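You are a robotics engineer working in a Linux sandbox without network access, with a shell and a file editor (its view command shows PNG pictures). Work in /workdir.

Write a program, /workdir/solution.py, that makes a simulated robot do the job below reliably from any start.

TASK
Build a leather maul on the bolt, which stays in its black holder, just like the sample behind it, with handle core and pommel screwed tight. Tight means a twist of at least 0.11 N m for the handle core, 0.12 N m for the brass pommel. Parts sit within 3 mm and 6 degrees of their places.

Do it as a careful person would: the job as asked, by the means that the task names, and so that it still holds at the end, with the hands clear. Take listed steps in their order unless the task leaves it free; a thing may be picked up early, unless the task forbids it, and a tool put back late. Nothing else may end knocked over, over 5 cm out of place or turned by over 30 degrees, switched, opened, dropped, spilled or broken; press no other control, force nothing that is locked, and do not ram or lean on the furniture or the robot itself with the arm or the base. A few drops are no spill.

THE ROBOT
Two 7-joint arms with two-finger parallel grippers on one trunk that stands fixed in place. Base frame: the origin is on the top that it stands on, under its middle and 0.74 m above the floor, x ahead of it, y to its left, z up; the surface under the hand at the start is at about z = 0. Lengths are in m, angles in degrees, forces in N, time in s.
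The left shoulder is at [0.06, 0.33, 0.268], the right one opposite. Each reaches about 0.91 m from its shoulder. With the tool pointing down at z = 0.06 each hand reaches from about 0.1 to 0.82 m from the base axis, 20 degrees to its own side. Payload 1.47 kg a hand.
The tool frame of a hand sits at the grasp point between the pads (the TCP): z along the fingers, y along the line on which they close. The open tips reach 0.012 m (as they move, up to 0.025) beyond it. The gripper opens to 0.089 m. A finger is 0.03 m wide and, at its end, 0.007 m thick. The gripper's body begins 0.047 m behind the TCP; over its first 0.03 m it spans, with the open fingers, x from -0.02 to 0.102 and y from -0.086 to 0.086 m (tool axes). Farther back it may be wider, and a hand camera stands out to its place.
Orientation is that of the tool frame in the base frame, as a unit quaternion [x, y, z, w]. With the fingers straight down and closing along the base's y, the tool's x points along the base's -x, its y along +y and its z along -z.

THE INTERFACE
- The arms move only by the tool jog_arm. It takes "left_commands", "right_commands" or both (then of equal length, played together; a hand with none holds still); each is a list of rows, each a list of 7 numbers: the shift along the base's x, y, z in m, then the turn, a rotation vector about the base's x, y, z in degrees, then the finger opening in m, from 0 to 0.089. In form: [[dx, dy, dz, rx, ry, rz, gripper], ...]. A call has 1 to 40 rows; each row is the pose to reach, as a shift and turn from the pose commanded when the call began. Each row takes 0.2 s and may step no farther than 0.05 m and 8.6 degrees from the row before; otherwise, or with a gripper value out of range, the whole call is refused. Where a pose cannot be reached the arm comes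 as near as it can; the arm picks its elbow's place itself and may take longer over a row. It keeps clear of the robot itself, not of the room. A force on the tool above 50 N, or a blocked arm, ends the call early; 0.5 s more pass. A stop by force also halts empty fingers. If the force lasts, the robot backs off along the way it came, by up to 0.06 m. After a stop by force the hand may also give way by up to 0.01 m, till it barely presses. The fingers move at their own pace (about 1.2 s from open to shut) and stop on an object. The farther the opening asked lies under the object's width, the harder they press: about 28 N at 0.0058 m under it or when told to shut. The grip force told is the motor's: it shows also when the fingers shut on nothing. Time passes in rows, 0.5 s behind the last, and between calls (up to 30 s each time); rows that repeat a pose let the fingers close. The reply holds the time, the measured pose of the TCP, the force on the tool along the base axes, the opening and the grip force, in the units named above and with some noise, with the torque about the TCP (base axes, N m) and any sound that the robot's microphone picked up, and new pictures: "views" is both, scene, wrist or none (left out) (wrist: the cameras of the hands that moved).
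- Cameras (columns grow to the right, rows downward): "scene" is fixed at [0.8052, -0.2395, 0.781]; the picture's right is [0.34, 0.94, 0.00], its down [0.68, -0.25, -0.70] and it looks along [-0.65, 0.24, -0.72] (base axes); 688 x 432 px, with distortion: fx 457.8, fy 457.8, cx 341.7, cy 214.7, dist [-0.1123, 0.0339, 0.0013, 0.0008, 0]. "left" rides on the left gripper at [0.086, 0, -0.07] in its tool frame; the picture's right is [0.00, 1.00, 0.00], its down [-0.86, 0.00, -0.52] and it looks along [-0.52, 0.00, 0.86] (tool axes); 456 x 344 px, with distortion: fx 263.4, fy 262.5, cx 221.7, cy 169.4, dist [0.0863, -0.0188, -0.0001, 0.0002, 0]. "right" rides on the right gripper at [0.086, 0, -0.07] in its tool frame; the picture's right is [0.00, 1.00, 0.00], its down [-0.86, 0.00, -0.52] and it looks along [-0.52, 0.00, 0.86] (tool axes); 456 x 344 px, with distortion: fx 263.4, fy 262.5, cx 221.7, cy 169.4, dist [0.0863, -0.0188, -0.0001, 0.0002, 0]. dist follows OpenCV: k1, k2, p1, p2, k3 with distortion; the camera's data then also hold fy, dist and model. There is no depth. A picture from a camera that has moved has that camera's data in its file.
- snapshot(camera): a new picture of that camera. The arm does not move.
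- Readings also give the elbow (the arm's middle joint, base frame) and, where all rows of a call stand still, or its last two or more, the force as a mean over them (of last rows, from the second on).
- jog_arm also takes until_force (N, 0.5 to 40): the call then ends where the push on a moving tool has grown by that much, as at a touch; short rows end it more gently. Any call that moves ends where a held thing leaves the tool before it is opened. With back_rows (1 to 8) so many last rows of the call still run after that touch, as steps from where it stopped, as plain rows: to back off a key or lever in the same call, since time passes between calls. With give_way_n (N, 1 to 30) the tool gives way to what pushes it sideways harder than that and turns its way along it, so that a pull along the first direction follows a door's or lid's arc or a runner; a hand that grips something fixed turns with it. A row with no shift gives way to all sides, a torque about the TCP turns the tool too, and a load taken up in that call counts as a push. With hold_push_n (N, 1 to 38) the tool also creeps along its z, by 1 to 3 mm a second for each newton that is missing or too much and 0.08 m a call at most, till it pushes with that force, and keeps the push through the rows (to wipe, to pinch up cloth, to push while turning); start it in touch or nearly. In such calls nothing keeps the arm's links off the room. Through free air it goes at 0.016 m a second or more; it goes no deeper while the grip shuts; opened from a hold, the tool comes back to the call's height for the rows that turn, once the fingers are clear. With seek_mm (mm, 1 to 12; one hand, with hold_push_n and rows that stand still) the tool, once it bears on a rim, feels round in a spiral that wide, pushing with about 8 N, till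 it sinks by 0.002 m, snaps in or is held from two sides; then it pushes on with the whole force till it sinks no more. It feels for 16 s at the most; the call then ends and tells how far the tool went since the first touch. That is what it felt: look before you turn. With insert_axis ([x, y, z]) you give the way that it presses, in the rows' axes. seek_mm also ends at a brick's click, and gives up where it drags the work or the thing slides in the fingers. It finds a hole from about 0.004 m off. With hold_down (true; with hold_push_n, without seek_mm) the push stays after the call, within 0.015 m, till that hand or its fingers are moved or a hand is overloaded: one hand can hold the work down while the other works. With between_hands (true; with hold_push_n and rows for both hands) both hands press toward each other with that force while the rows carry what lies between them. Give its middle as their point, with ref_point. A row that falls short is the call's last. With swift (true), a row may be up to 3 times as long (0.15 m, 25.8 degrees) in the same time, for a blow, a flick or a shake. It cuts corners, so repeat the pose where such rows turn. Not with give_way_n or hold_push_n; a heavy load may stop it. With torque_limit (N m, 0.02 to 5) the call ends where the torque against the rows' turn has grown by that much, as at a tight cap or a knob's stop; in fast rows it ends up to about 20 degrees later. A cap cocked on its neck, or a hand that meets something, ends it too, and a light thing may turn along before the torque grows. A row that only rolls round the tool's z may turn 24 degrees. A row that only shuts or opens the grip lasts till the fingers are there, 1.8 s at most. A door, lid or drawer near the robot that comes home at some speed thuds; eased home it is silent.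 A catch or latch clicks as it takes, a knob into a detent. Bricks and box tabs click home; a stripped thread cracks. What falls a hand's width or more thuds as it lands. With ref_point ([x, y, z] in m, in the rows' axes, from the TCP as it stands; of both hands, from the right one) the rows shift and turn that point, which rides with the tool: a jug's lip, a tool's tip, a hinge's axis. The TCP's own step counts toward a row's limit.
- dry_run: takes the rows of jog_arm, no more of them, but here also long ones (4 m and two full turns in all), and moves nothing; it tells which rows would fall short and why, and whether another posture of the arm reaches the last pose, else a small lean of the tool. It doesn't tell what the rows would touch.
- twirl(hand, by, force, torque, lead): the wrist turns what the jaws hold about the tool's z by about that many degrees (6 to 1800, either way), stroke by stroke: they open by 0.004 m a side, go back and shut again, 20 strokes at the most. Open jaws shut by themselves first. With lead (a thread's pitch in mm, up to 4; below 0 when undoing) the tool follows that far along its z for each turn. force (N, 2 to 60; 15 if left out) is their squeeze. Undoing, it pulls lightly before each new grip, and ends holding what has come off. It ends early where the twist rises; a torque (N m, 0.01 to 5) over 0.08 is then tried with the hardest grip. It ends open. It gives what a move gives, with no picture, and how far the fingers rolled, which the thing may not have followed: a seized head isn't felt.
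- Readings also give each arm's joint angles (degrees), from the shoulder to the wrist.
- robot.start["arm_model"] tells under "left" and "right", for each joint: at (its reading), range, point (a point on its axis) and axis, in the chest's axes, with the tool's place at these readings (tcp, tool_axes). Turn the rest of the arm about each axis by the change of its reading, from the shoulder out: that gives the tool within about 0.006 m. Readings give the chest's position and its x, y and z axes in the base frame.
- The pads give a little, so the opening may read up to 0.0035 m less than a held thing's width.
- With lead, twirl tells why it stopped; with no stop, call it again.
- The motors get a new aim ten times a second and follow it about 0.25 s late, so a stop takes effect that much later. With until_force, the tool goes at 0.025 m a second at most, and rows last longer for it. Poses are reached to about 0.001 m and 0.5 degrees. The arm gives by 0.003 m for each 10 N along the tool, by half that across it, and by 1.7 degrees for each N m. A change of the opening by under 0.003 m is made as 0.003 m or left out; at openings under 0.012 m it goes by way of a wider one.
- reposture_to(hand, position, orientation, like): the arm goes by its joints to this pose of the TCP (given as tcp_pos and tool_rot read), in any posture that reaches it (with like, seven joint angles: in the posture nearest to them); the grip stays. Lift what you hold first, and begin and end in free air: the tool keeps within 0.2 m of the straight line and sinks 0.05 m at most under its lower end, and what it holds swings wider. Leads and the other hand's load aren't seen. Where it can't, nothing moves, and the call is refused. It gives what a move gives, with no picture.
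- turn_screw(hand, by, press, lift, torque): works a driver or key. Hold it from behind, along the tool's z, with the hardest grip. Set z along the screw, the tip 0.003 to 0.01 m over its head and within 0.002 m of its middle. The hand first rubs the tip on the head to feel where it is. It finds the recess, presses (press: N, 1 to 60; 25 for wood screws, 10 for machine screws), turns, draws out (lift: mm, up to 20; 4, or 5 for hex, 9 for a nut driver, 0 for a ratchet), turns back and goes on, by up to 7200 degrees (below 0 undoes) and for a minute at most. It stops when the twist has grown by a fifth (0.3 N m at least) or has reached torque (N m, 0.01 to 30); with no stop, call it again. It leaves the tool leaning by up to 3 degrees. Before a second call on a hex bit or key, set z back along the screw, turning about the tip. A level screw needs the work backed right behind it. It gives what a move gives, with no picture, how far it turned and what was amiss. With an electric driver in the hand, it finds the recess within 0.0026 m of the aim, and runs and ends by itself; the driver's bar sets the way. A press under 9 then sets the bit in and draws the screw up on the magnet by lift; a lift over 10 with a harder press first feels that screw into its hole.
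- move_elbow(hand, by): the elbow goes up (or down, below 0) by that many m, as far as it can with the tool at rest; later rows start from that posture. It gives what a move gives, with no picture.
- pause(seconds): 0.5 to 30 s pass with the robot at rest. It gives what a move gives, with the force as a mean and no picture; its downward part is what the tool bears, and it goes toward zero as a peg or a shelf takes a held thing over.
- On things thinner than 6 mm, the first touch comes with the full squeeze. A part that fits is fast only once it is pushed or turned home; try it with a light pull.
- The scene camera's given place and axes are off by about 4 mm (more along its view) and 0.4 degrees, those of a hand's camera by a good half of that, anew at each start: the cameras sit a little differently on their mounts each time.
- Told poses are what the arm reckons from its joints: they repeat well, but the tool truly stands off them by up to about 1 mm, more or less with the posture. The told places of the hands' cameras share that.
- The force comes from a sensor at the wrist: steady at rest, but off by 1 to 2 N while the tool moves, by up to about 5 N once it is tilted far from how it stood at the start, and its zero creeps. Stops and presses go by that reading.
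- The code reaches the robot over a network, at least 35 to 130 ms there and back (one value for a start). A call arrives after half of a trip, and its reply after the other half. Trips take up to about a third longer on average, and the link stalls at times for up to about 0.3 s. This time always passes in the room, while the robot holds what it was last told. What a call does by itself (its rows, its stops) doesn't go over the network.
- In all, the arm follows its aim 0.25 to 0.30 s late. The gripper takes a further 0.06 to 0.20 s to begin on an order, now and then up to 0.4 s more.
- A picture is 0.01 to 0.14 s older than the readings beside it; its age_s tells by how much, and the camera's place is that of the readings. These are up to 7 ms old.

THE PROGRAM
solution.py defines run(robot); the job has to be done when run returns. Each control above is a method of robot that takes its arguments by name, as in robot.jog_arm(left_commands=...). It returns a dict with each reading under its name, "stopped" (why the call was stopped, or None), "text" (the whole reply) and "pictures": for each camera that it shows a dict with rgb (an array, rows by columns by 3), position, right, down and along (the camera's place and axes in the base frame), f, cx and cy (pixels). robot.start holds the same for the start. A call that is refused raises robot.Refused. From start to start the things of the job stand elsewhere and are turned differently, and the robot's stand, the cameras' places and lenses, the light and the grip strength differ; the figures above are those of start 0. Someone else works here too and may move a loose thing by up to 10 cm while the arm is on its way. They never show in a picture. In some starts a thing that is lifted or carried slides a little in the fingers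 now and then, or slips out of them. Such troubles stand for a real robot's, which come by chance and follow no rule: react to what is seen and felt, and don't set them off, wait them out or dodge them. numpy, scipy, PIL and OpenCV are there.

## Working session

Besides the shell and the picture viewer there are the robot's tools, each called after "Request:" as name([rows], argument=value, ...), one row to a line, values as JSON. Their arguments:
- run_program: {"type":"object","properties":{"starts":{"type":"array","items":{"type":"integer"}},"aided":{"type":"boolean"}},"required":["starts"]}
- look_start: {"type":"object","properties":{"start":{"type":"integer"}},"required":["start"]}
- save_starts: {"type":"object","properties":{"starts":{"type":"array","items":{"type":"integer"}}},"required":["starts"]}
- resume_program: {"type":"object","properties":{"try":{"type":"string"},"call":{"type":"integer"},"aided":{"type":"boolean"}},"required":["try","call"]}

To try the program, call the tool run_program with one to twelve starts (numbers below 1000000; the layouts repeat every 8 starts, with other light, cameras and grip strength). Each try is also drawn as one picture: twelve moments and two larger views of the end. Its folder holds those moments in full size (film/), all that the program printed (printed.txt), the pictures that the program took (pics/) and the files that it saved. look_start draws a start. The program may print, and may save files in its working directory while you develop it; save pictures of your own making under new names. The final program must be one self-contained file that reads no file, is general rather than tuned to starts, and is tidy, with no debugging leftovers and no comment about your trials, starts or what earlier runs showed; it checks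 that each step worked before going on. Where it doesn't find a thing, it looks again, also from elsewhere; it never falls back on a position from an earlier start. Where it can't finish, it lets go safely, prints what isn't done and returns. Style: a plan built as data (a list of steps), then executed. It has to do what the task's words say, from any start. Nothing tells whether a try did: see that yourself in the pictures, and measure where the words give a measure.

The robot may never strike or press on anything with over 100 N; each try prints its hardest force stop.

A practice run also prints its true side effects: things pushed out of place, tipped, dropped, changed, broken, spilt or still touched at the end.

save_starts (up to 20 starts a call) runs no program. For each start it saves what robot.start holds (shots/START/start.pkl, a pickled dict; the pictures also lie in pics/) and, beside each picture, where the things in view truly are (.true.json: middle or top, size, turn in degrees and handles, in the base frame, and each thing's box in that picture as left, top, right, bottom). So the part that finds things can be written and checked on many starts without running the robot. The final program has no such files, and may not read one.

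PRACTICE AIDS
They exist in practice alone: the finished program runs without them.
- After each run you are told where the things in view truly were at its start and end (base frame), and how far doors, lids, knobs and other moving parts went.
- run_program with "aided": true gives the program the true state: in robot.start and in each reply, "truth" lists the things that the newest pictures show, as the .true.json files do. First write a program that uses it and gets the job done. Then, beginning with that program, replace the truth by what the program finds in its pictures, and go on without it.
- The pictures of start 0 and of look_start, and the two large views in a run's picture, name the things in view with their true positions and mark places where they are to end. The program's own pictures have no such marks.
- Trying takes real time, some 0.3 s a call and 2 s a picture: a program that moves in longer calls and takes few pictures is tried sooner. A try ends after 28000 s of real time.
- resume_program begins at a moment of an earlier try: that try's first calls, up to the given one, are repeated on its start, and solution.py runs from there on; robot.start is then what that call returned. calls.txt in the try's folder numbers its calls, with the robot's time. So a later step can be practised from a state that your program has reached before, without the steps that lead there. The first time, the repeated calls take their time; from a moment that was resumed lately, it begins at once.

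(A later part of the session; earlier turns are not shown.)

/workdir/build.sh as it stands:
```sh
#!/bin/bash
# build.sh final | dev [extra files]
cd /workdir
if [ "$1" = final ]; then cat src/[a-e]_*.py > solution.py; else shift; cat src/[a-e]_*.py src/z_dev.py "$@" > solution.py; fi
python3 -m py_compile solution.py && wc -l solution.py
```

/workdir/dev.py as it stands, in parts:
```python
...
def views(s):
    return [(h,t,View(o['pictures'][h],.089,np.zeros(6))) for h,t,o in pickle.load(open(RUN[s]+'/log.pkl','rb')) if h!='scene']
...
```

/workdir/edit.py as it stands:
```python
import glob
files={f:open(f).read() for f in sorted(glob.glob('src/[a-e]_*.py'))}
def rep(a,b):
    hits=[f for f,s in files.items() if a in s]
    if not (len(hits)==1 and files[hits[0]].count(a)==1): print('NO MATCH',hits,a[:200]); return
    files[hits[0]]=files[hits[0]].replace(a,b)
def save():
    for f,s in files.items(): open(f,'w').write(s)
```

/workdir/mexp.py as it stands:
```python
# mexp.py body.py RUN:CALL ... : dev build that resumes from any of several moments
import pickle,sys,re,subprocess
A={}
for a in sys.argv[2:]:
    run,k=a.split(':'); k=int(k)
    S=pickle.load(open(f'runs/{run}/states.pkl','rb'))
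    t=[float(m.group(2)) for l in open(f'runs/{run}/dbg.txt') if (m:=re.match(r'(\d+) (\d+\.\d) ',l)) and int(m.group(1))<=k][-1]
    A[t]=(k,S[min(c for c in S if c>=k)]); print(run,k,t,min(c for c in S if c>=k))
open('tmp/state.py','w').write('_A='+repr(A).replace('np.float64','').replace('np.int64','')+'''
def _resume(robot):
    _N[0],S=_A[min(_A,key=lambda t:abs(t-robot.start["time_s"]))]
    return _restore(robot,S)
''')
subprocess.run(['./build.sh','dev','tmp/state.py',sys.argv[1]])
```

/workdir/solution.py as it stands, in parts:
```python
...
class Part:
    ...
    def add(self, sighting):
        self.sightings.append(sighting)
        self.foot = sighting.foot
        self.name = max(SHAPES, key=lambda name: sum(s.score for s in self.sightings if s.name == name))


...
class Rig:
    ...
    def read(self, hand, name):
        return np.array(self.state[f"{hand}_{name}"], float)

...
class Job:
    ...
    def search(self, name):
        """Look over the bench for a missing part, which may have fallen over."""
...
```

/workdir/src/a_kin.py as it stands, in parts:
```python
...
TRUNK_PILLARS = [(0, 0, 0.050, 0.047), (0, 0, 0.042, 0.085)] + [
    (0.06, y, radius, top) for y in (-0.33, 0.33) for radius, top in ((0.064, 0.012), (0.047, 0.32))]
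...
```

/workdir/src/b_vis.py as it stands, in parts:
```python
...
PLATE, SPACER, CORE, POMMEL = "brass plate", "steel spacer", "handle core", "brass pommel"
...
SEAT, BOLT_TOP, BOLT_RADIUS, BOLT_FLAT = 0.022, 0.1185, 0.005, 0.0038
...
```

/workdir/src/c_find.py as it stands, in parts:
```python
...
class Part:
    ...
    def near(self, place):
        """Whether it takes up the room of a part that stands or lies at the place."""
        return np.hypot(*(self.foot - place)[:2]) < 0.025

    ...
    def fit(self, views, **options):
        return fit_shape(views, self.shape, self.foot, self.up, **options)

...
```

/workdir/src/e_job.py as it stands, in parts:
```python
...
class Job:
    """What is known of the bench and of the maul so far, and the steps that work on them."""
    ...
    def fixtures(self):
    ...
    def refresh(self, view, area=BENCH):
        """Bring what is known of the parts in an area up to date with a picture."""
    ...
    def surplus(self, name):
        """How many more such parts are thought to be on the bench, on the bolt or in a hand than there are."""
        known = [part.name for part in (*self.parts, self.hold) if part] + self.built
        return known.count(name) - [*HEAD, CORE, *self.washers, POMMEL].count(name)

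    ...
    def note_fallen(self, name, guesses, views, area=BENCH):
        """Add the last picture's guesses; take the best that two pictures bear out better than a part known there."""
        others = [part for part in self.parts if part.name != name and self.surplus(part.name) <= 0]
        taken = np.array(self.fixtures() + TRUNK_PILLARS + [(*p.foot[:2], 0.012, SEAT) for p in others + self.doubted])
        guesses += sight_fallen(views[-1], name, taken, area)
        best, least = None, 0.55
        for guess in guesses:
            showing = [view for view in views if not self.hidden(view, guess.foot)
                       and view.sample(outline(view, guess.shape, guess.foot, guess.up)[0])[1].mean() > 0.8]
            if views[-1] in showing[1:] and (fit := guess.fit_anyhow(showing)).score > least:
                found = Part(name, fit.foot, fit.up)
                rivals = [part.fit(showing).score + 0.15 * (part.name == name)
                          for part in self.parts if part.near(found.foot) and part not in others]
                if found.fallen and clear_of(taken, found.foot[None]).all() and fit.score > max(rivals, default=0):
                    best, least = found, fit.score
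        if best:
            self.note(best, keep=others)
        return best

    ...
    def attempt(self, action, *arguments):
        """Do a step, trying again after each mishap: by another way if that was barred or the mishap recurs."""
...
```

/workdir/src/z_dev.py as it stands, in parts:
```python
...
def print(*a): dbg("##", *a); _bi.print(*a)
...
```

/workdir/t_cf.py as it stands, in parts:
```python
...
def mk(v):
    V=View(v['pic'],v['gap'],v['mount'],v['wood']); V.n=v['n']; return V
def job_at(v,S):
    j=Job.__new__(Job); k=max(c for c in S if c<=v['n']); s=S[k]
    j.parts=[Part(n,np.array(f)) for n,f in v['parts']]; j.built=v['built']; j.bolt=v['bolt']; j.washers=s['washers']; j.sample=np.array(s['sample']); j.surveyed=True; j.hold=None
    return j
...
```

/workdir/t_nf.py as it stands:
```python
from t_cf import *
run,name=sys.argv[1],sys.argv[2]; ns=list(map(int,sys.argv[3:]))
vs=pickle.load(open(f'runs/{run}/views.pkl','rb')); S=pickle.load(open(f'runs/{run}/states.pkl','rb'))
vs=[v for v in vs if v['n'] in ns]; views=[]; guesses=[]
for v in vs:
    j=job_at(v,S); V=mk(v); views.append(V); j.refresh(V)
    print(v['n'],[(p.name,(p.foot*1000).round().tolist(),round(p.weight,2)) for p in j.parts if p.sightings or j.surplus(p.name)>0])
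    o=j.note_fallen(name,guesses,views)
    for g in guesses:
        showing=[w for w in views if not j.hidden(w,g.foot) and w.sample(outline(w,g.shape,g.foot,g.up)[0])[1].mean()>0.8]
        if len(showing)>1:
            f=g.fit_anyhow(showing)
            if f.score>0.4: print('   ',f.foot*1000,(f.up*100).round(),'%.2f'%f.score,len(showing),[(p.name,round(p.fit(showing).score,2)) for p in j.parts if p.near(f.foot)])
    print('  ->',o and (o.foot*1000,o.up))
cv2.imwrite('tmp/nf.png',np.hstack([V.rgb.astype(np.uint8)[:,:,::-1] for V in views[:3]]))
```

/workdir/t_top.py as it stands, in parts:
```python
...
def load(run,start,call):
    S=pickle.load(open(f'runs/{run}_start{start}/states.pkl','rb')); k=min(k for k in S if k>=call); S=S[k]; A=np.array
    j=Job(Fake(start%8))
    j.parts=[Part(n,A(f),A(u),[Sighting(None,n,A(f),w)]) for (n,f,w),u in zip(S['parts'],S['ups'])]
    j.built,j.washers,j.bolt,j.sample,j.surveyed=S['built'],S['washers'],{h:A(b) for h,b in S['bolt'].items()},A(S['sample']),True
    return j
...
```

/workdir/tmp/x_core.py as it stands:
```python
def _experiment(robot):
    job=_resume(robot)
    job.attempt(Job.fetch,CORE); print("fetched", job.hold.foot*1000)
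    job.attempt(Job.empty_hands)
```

View /workdir/runs/045_start3/film.png

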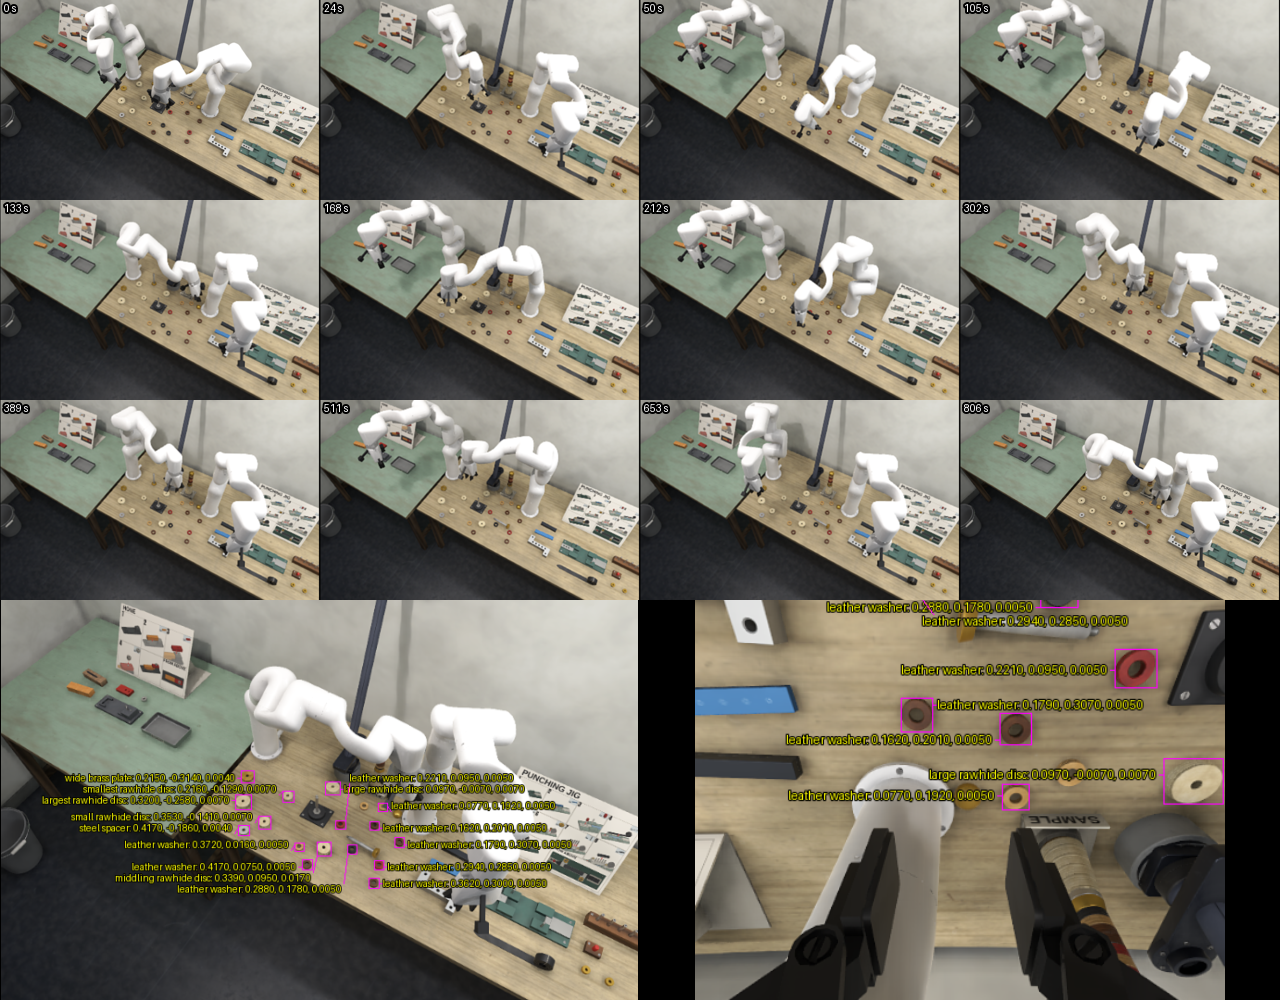

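```bash
cd /workdir && echo BEFORE; python3 t_nf.py 045_start3 "handle core" 249 252 254 | cut -c1-200 | awk 'NR<40'; cat > tmp/e2.py <<'EOF'
from edit import *
rep('''        taken = np.array(self.fixtures() + TRUNK_PILLARS + [(*p.foot[:2], 0.012, SEAT) for p in others + self.doubted])
''','''        sure = [part for part in others if part.fit(views[-1:]).score > 0.45]
        taken = np.array(self.fixtures() + TRUNK_PILLARS + [(*p.foot[:2], 0.012, SEAT) for p in sure + self.doubted])
''')
rep('''for part in self.parts if part.near(found.foot) and part not in others]''','''for part in self.parts if part.near(found.foot) and part not in sure]''')
save()
EOF
PYTHONPATH=. python3 tmp/e2.py; sed -i 's/j.surveyed=True; j.hold=None/j.surveyed=True; j.hold=None; j.doubted=[]/' t_cf.py; echo BEFORE2; cp src/e_job.py tmp/e_new.py; sed -i 's/sure = \[part for part in others if part.fit(views\[-1:\]).score > 0.45\]/sure = others/' src/e_job.py;  python3 t_nf.py 045_start3 "handle core" 249 252 254 | cut -c1-200 | grep -- "->"; cp tmp/e_new.py src/e_job.py; echo AFTER; python3 t_nf.py 045_start3 "handle core" 249 252 254 | cut -c1-200 | grep -- "->"
```

```text
BEFORE
249 [('brown washer', [176.0, 302.0, 0.0], np.float64(0.56)), ('brown washer', [160.0, 198.0, 0.0], np.float64(0.57)), ('42 mm rawhide disc', [212.0, -125.0, 0.0], np.float64(0.62)), ('brass pommel', 
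BEFORE2
  -> None
  -> None
  -> None
AFTER
  -> None
  -> None
  -> NoneTraceback (most recent call last):
  File "/workdir/t_nf.py", line 8, in <module>
    o=j.note_fallen(name,guesses,views)
  File "/workdir/tmp/sol.py", line 1448, in note_fallen
    taken = np.array(self.fixtures() + TRUNK_PILLARS + [(*p.foot[:2], 0.012, SEAT) for p in others + self.doubted])
                                                                                                     ^^^^^^^^^^^^
AttributeError: 'Job' object has no attribute 'doubted'
```

```bash
cd /workdir && python3 t_nf.py 045_start3 "handle core" 249 252 254 259 295 297| cut -c1-420 
```

```text
249 [('brown washer', [176.0, 302.0, 0.0], np.float64(0.56)), ('brown washer', [160.0, 198.0, 0.0], np.float64(0.57)), ('42 mm rawhide disc', [212.0, -125.0, 0.0], np.float64(0.62)), ('brass pommel', [76.0, 248.0, 0.0], np.float64(0.64)), ('54 mm rawhide disc', [95.0, -5.0, 0.0], np.float64(0.65)), ('tan washer', [75.0, 190.0, 0.0], np.float64(0.69)), ('tan washer', [108.0, 131.0, 0.0], np.float64(0.72)), ('red washe
  -> None
252 [('black washer', [285.0, 180.0, 0.0], np.float64(0.52)), ('red washer', [292.0, 285.0, 0.0], np.float64(0.64)), ('brown washer', [358.0, 299.0, 0.0], np.float64(0.69)), ('50 mm rawhide disc', [333.0, 94.0, 0.0], np.float64(0.81)), ('brown washer', [182.0, 306.0, 0.0], np.float64(0.43)), ('brown washer', [160.0, 198.0, 0.0], 0), ('42 mm rawhide disc', [212.0, -125.0, 0.0], 0), ('brass pommel', [79.0, 253.0, 0.0],
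  -> None
254 [('46 mm rawhide disc', [349.0, -136.0, 0.0], np.float64(0.61)), ('tan washer', [368.0, 18.0, 0.0], np.float64(0.64)), ('black washer', [286.0, 176.0, 0.0], np.float64(0.54)), ('red washer', [293.0, 281.0, 0.0], np.float64(0.62)), ('brown washer', [358.0, 295.0, 0.0], np.float64(0.6)), ('50 mm rawhide disc', [334.0, 96.0, 0.0], np.float64(0.7)), ('brown washer', [180.0, 302.0, 0.0], np.float64(0.55)), ('brown was
    [262.8 262.3  18.7] [ -6. -99. -10.] 0.41 2 [('brown washer', np.float64(0.38))]
    [263.7 259.6  18.7] [ -7. -99. -10.] 0.42 2 [('brown washer', np.float64(0.38))]
  -> None
259 [('brown washer', [415.0, 81.0, 0.0], np.float64(0.55)), ('54 mm rawhide disc', [101.0, -1.0, 0.0], np.float64(0.77)), ('brass plate', [212.0, -310.0, 0.0], 0), ('46 mm rawhide disc', [349.0, -136.0, 0.0], 0), ('tan washer', [370.0, 22.0, 0.0], np.float64(0.64)), ('red washer', [295.0, 286.0, 0.0], np.float64(0.52)), ('brown washer', [362.0, 300.0, 0.0], np.float64(0.56)), ('50 mm rawhide disc', [332.0, 95.0, 0.0
    [262.8 262.3  18.7] [ -6. -99. -10.] 0.41 2 [('brown washer', np.float64(0.38))]
    [263.7 259.6  18.7] [ -7. -99. -10.] 0.42 2 [('brown washer', np.float64(0.38))]
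  -> None
295 [('42 mm rawhide disc', [222.0, -125.0, 0.0], np.float64(0.77)), ('brown washer', [421.0, 77.0, 0.0], 0), ('brass plate', [218.0, -310.0, 0.0], 0), ('46 mm rawhide disc', [356.0, -137.0, 0.0], np.float64(0.74)), ('tan washer', [374.0, 18.0, 0.0], np.float64(0.74)), ('black washer', [291.0, 178.0, 0.0], np.float64(0.76)), ('red washer', [297.0, 285.0, 0.0], np.float64(0.81)), ('brown washer', [364.0, 294.0, 0.0], 
    [264.9 262.8  18.7] [ -7. -99. -10.] 0.41 3 [('brown washer', np.float64(0.36))]
    [267.7 262.3  18.7] [-10. -99. -10.] 0.45 3 [('brown washer', np.float64(0.36))]
    [267.7 262.3  18.7] [-10. -99. -10.] 0.45 3 [('brown washer', np.float64(0.36))]
  -> None
297 [('42 mm rawhide disc', [219.0, -126.0, 0.0], np.float64(0.77)), ('54 mm rawhide disc', [102.0, -5.0, 0.0], np.float64(0.72)), ('brass pommel', [81.0, 250.0, 0.0], np.float64(0.64)), ('brown washer', [421.0, 77.0, 0.0], 0), ('brass plate', [218.0, -310.0, 0.0], 0), ('46 mm rawhide disc', [356.0, -137.0, 0.0], 0), ('red washer', [297.0, 285.0, 0.0], 0), ('brown washer', [364.0, 294.0, 0.0], 0), ('brown washer', [1
    [264.9 262.8  18.7] [ -7. -99. -10.] 0.41 3 [('brown washer', np.float64(0.36))]
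    [267.7 262.3  18.7] [-10. -99. -10.] 0.45 3 [('brown washer', np.float64(0.36))]
    [267.7 262.3  18.7] [-10. -99. -10.] 0.45 3 [('brown washer', np.float64(0.36))]
    [25.1 80.8 18.7] [ -1.  99. -10.] 0.46 2 []
    [267.8 262.4  18.7] [-11. -99. -10.] 0.46 3 [('brown washer', np.float64(0.36))]
    [31.2 80.7 18.7] [ -2.  99. -10.] 0.49 2 []
  -> None
```

View /workdir/tmp/nf.png

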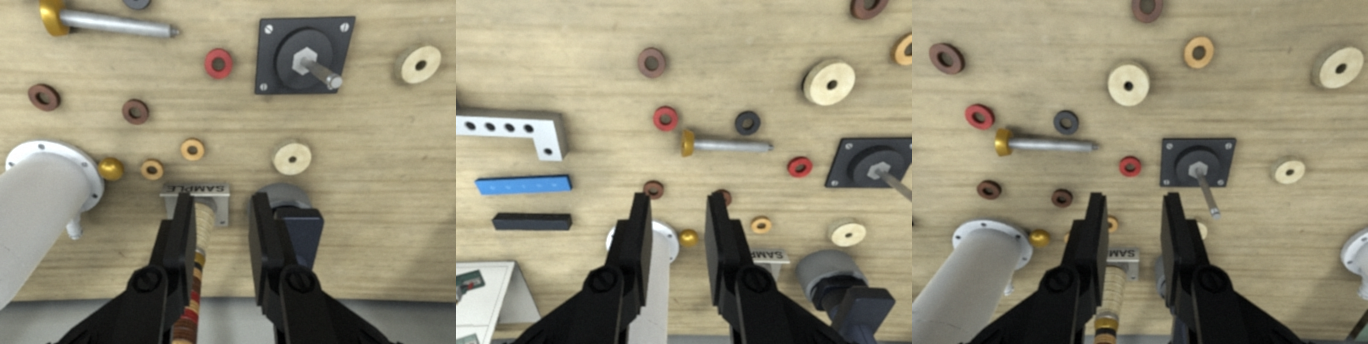

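```bash
cd /workdir && sed -n 311,323p runs/042_start3/dbg.txt | cut -c1-100; cat > t_nf2.py <<'EOF'
from t_cf import *
vs=pickle.load(open(f'runs/042_start3/views.pkl','rb')); S=pickle.load(open(f'runs/042_start3/states.pkl','rb'))
vs=[v for v in vs if 242<=v['n']<=256]
for stale in [(270,243),(260,245),(255,240),(262,252)]:
    views=[];guesses=[]; j=job_at(vs[0],S); j.parts=[p for p in j.parts if not (p.name=='brown washer' and p.foot[0]>0.4)]
    w=Part('brown washer',np.array([*stale,0])/1000); j.parts.append(w)
    for v in vs[:4]:
        V=mk(v); views.append(V); j.refresh(V)
        sc=w.fit([V]).score
        o=j.note_fallen(CORE,guesses,views)
        print(stale,v['n'],'stale score %.2f'%sc,j.surplus('brown washer'),o and (o.foot*1000,o.up))
        if o: break
EOF
python3 t_nf2.py
```

```text
## DROP handle core on brown washer (topple) at [133. 265.] from 20 call 241
===== search handle core after call 241 real 1439
242 731.4 repos l [202.8 150.9 253.4] [ 32 -39  20 143   4  88 107] F [-0.8 -0.5 -0.3] T [  80 -130 
243 733.2 repos l [189.7  89.9 260.5] [ 59 -41   2 146   2  75  60] F [-0.6  0.4 -0.2] T [-50 -90   
244 snap left
  odd [('leather washer', 284.0, 181.0, 5.0, 'tilt', 180)]
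  note brown washer [171.2 187.4   0. ] [  0.   0. 100.] replacing ['brown washer']
245 745.1 repos l [279.  164.5 260.5] [ 34 -41   2 146   2  75  35] F [-0.3 -0.2 -0.1] T [ 20 -40 -1
246 746.3 repos l [330.  270.2 260.4] [ 12 -40   0 146   0  74  12] F [-0.2  0.4 -0.4] T [-60 -30 -1
247 snap left
  note handle core [260.  244.8  18.7] [  1. -99. -10.] replacing []
  found [('handle core', [260.0, 245.0, 19.0], [0.01, -0.99, -0.1])]
##   FAILED the handle core is out of reach
(270, 243) 244 stale score 0.33 0 None
(270, 243) 247 stale score 0.37 0 (array([260. , 244.8,  18.7]), array([ 0. , -1. , -0.1]))
(260, 245) 244 stale score 0.31 0 None
(260, 245) 247 stale score 0.24 0 (array([260. , 244.8,  18.7]), array([ 0. , -1. , -0.1]))
(255, 240) 244 stale score 0.34 0 None
(255, 240) 247 stale score 0.28 0 (array([260. , 244.8,  18.7]), array([ 0. , -1. , -0.1]))
(262, 252) 244 stale score 0.22 0 None
(262, 252) 247 stale score 0.23 0 (array([260. , 244.8,  18.7]), array([ 0. , -1. , -0.1]))
```

```bash
cd /workdir && python3 mexp.py tmp/x_core.py 042_start3:241 && timeout 560 python3 t_cf.py 036_start40 036_start43 036_start45 2>&1 | cut -c1-900; ls runs | tail -32 | tr '\n' ' '
```

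```text
1955 solution.py
042_start3 241 729.6 241
036_start40 brass p 0.66/0.72; 58 mm r 0.67/0.73; 54 mm r 0.63/0.73; 50 mm r 0.68/0.73; 50 mm r 0.70/0.76; 46 mm r 0.73/0.78; 42 mm r 0.68/0.72; steel s 0.55/0.53; handle 0.82/0.80; black w 0.69/0.70; tan was 0.81/0.82; brown w 0.66/0.69; brown w 0.69/0.72; red was 0.68/0.73; tan was 0.67/0.68; red was 0.77/0.76; brown w 0.74/0.70; brown w 0.75/0.72; tan was 0.79/0.78; black w 0.64/0.65; brass p 0.68/0.61; brass p 0.64/0.62 t=1.9
036_start43 brass p 0.67/0.72; 58 mm r 0.70/0.74; 54 mm r 0.61/0.67; 54 mm r 0.70/0.71; 50 mm r 0.54/0.61; 50 mm r 0.57/0.64; 46 mm r 0.58/0.64; 42 mm r 0.58/0.65; steel s 0.76/0.78; handle 0.72/0.70; black w 0.54/0.64; tan was 0.70/0.75; brown w 0.65/0.70; brown w 0.57/0.58 **371 [163.3 202.8   4.1] [17.  6. 98.] 0.75**; brown w 0.64/0.65; red was 0.64/0.65; tan was 0.77/0.81; red was 0.64/0.67; brown w 0.68/0.67; brown w 0.69/0.68; brown w 0.68/0.68; tan was 0.61/0.69; black w 0.56/0.62; brass p 0.45/0.49; brass p 0.34/0.41 t=2.6
036_start45 brass p 0.63/0.68; 58 mm r 0.63/0.63; 54 mm r 0.56/0.62; 50 mm r 0.67/0.68; 46 mm r 0.57/0.63; 42 mm r 0.62/0.62; steel s 0.70/0.73; handle 0.87/0.86; black w 0.63/0.69; tan was 0.59/0.73; brown w 0.70/0.71; brown w 0.68/0.71; red was 0.70/0.73; tan was 0.73/0.80; red was 0.61/0.67; brown w 0.73/0.71; brown w 0.77/0.75; tan was 0.76/0.78; black w 0.62/0.66; brass p 0.45/0.55; brass p 0.52/0.55 t=1.5
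036_start48 036_start49 036_start50 036_start51 037_start45 038_start52 038_start53 038_start54 038_start55 038_start56 038_start57 038_start58 038_start59 038_start60 038_start61 038_start62 038_start63 039_start0 039_start1 039_start4 039_start7 040_start4 041_start4 042_start2 042_start3 042_start5 042_start6 042_start7 042_start8 043_start7 044_start8 045_start3 
```

Request:
resume_program(try="042_start3", call=231)

```text
start 3: the program ran to its end; ended at 582 s after 55 calls; force stops 0; side effects: none; picture: runs/046_start3/film.png
truly, at the start (base frame, m): wide brass plate middle [0.215, -0.314, 0.004], turned 96.0 degrees; largest rawhide disc middle [0.32, -0.258, 0.007], turned 118.0 degrees; middling rawhide disc middle [0.125, -0.232, 0.007], turned 115.0 degrees; small rawhide disc middle [0.353, -0.141, 0.007], turned 96.0 degrees; smallest rawhide disc middle [0.216, -0.129, 0.007], turned 116.0 degrees; steel spacer middle [0.417, -0.186, 0.004], turned 92.0 degrees; leather washer middle [0.37, 0.166, 0.005], turned 51.0 degrees; leather washer middle [0.372, 0.016, 0.005], turned 105.0 degrees; leather washer middle [0.162, 0.202, 0.005], turned 102.0 degrees; leather washer middle [0.179, 0.307, 0.005], turned 61.0 degrees; leather washer middle [0.221, 0.095, 0.005], turned 127.0 degrees; leather washer middle [0.077, 0.192, 0.005], turned 106.0 degrees; leather washer middle [0.294, 0.285, 0.005], turned 126.0 degrees; leather washer middle [0.362, 0.3, 0.005], turned 125.0 degrees; leather washer middle [0.417, 0.075, 0.005], turned 59.0 degrees; leather washer middle [0.109, 0.131, 0.005], turned 80.0 degrees
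truly, at the end (base frame, m): wide brass plate middle [0.215, -0.314, 0.004], turned 96.0 degrees; largest rawhide disc middle [0.32, -0.258, 0.007], turned 118.0 degrees; large rawhide disc middle [0.097, -0.007, 0.007], turned 90.0 degrees; middling rawhide disc middle [0.339, 0.095, 0.017], turned -171.0 degrees; small rawhide disc middle [0.353, -0.141, 0.007], turned 96.0 degrees; smallest rawhide disc middle [0.216, -0.129, 0.007], turned 116.0 degrees; steel spacer middle [0.417, -0.186, 0.004], turned 92.0 degrees; leather washer middle [0.288, 0.178, 0.005], turned 29.0 degrees; leather washer middle [0.372, 0.016, 0.005], turned 105.0 degrees; leather washer middle [0.162, 0.201, 0.005], turned 99.0 degrees; leather washer middle [0.179, 0.307, 0.005], turned 61.0 degrees; leather washer middle [0.221, 0.095, 0.005], turned 127.0 degrees; leather washer middle [0.077, 0.192, 0.005], turned 106.0 degrees; leather washer middle [0.294, 0.285, 0.005], turned 126.0 degrees; leather washer middle [0.362, 0.3, 0.005], turned 125.0 degrees; leather washer middle [0.417, 0.075, 0.005], turned 59.0 degrees
fetched [-0.7  0.  96.4]
```

```bash
cd /workdir && grep -E "##|grasp|found|spot" runs/046_start3/dbg.txt; cat > tmp/x_pom.py <<'EOF'
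def _experiment(robot):
    job=Job(robot); job.attempt(Job.survey)
    job.attempt(Job.fetch,POMMEL); print("fetched", job.hold.foot*1000)
    job.attempt(Job.empty_hands)
EOF
./build.sh dev tmp/x_pom.py
```

```text
  found [('handle core', [265.0, 263.0, 19.0], [-0.11, -0.99, -0.1])]
  grasp handle core [264.7 263.5] left tilt -30 clear 20 [-26 -22  79 164   0  41 -48]
  spot [380. 200.   0.] tilt 66.0 standing 66 clear 13
  grasp handle core [380. 200.] right tilt 0 clear 20 [59 37  0 88  0 56 -1]
## fetched [-0.7  0.  96.4]
  spot [390. 200.   0.] tilt 0.0 standing 0 clear 20
1951 solution.py
```

Request:
run_program(starts=[3], aided=true)

```text
start 3: the program ran to its end; ended at 172 s after 95 calls; force stops 0; side effects: none; picture: runs/047_start3/film.png
truly, at the start (base frame, m): wide brass plate middle [0.215, -0.314, 0.004], turned 96.0 degrees; largest rawhide disc middle [0.32, -0.258, 0.007], turned 118.0 degrees; middling rawhide disc middle [0.125, -0.232, 0.007], turned 115.0 degrees; small rawhide disc middle [0.353, -0.141, 0.007], turned 96.0 degrees; smallest rawhide disc middle [0.216, -0.129, 0.007], turned 116.0 degrees; steel spacer middle [0.417, -0.186, 0.004], turned 92.0 degrees; leather washer middle [0.37, 0.166, 0.005], turned 51.0 degrees; leather washer middle [0.372, 0.016, 0.005], turned 105.0 degrees; leather washer middle [0.162, 0.202, 0.005], turned 102.0 degrees; leather washer middle [0.179, 0.307, 0.005], turned 61.0 degrees; leather washer middle [0.221, 0.095, 0.005], turned 127.0 degrees; leather washer middle [0.077, 0.192, 0.005], turned 106.0 degrees; leather washer middle [0.294, 0.285, 0.005], turned 126.0 degrees; leather washer middle [0.362, 0.3, 0.005], turned 125.0 degrees; leather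 washer middle [0.417, 0.075, 0.005], turned 59.0 degrees; leather washer middle [0.109, 0.131, 0.005], turned 80.0 degrees
truly, at the end (base frame, m): wide brass plate middle [0.215, -0.314, 0.004], turned 96.0 degrees; largest rawhide disc middle [0.32, -0.258, 0.007], turned 118.0 degrees; large rawhide disc middle [0.097, -0.007, 0.007], turned 90.0 degrees; middling rawhide disc middle [0.125, -0.232, 0.007], turned 115.0 degrees; small rawhide disc middle [0.353, -0.141, 0.007], turned 96.0 degrees; smallest rawhide disc middle [0.216, -0.129, 0.007], turned 116.0 degrees; steel spacer middle [0.417, -0.186, 0.004], turned 92.0 degrees; leather washer middle [0.37, 0.166, 0.005], turned 51.0 degrees; leather washer middle [0.372, 0.016, 0.005], turned 105.0 degrees; leather washer middle [0.162, 0.202, 0.005], turned 102.0 degrees; leather washer middle [0.179, 0.307, 0.005], turned 61.0 degrees; leather washer middle [0.221, 0.095, 0.005], turned 127.0 degrees; leather washer middle [0.077, 0.192, 0.005], turned 106.0 degrees; leather washer middle [0.294, 0.285, 0.005], turned 126.0 degrees; leather washer middle [0.362, 0.3, 0.005], turned 125.0 degrees; leather washer middle [0.417, 0.075, 0.005], turned 59.0 degrees
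reposture_to was refused: it found no way there; nothing moved; trying again
fetched [-0.3  0.  26.6]
```

```bash
cd /workdir && grep -E "##|grasp|found|spot" runs/047_start3/dbg.txt; ./build.sh final; awk 'length>120{print FILENAME": "FNR}' solution.py; python3 -m pyflakes solution.py 2>&1 | head; python3 - <<'EOF'
import ast,re
s=open('solution.py').read(); t=ast.parse(s)
names=set()
for n in ast.walk(t):
    if isinstance(n,(ast.FunctionDef,ast.ClassDef)): names.add(n.name)
for n in t.body:
    if isinstance(n,ast.Assign):
        for x in ast.walk(n.targets[0]):
            if isinstance(x,ast.Name): names.add(x.id)
print([n for n in names if len(re.findall(r'\b'+n+r'\b',s))<2])
print([l for l in s.split('\n') if re.search(r'open\(|pickle|truth|dbg|start \d|trial',l)])
EOF
diff <(cat tmp/solution_038.py) solution.py | grep -c '^[<>]'; cp solution.py tmp/solution_048.py; mkdir -p tmp/src_048; cp src/* tmp/src_048/
```

```text
  grasp brass pommel [ 76.8 251.1] right tilt -20 clear 2 [ 73  30  14 122   0  10 159]
64 reposture_to EXC reposture_to was refused: it found no way there; nothing moved [ 98.6 240.6 165.1] [ 55.  14.  31. 119.   0.  30. 159.]
## reposture_to was refused: it found no way there; nothing moved; trying again
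  spot [260. 190.   0.] tilt -20.0 standing -20 clear 20
  grasp brass pommel [260. 190.] right tilt 0 clear 20 [ 69  33   0 108   0  40 159]
## fetched [-0.3  0.  26.6]
  spot [260. 190.   0.] tilt 0.0 standing 0 clear 20
1850 solution.py
python3.13: No module named pyflakes
[]
[]
280
```

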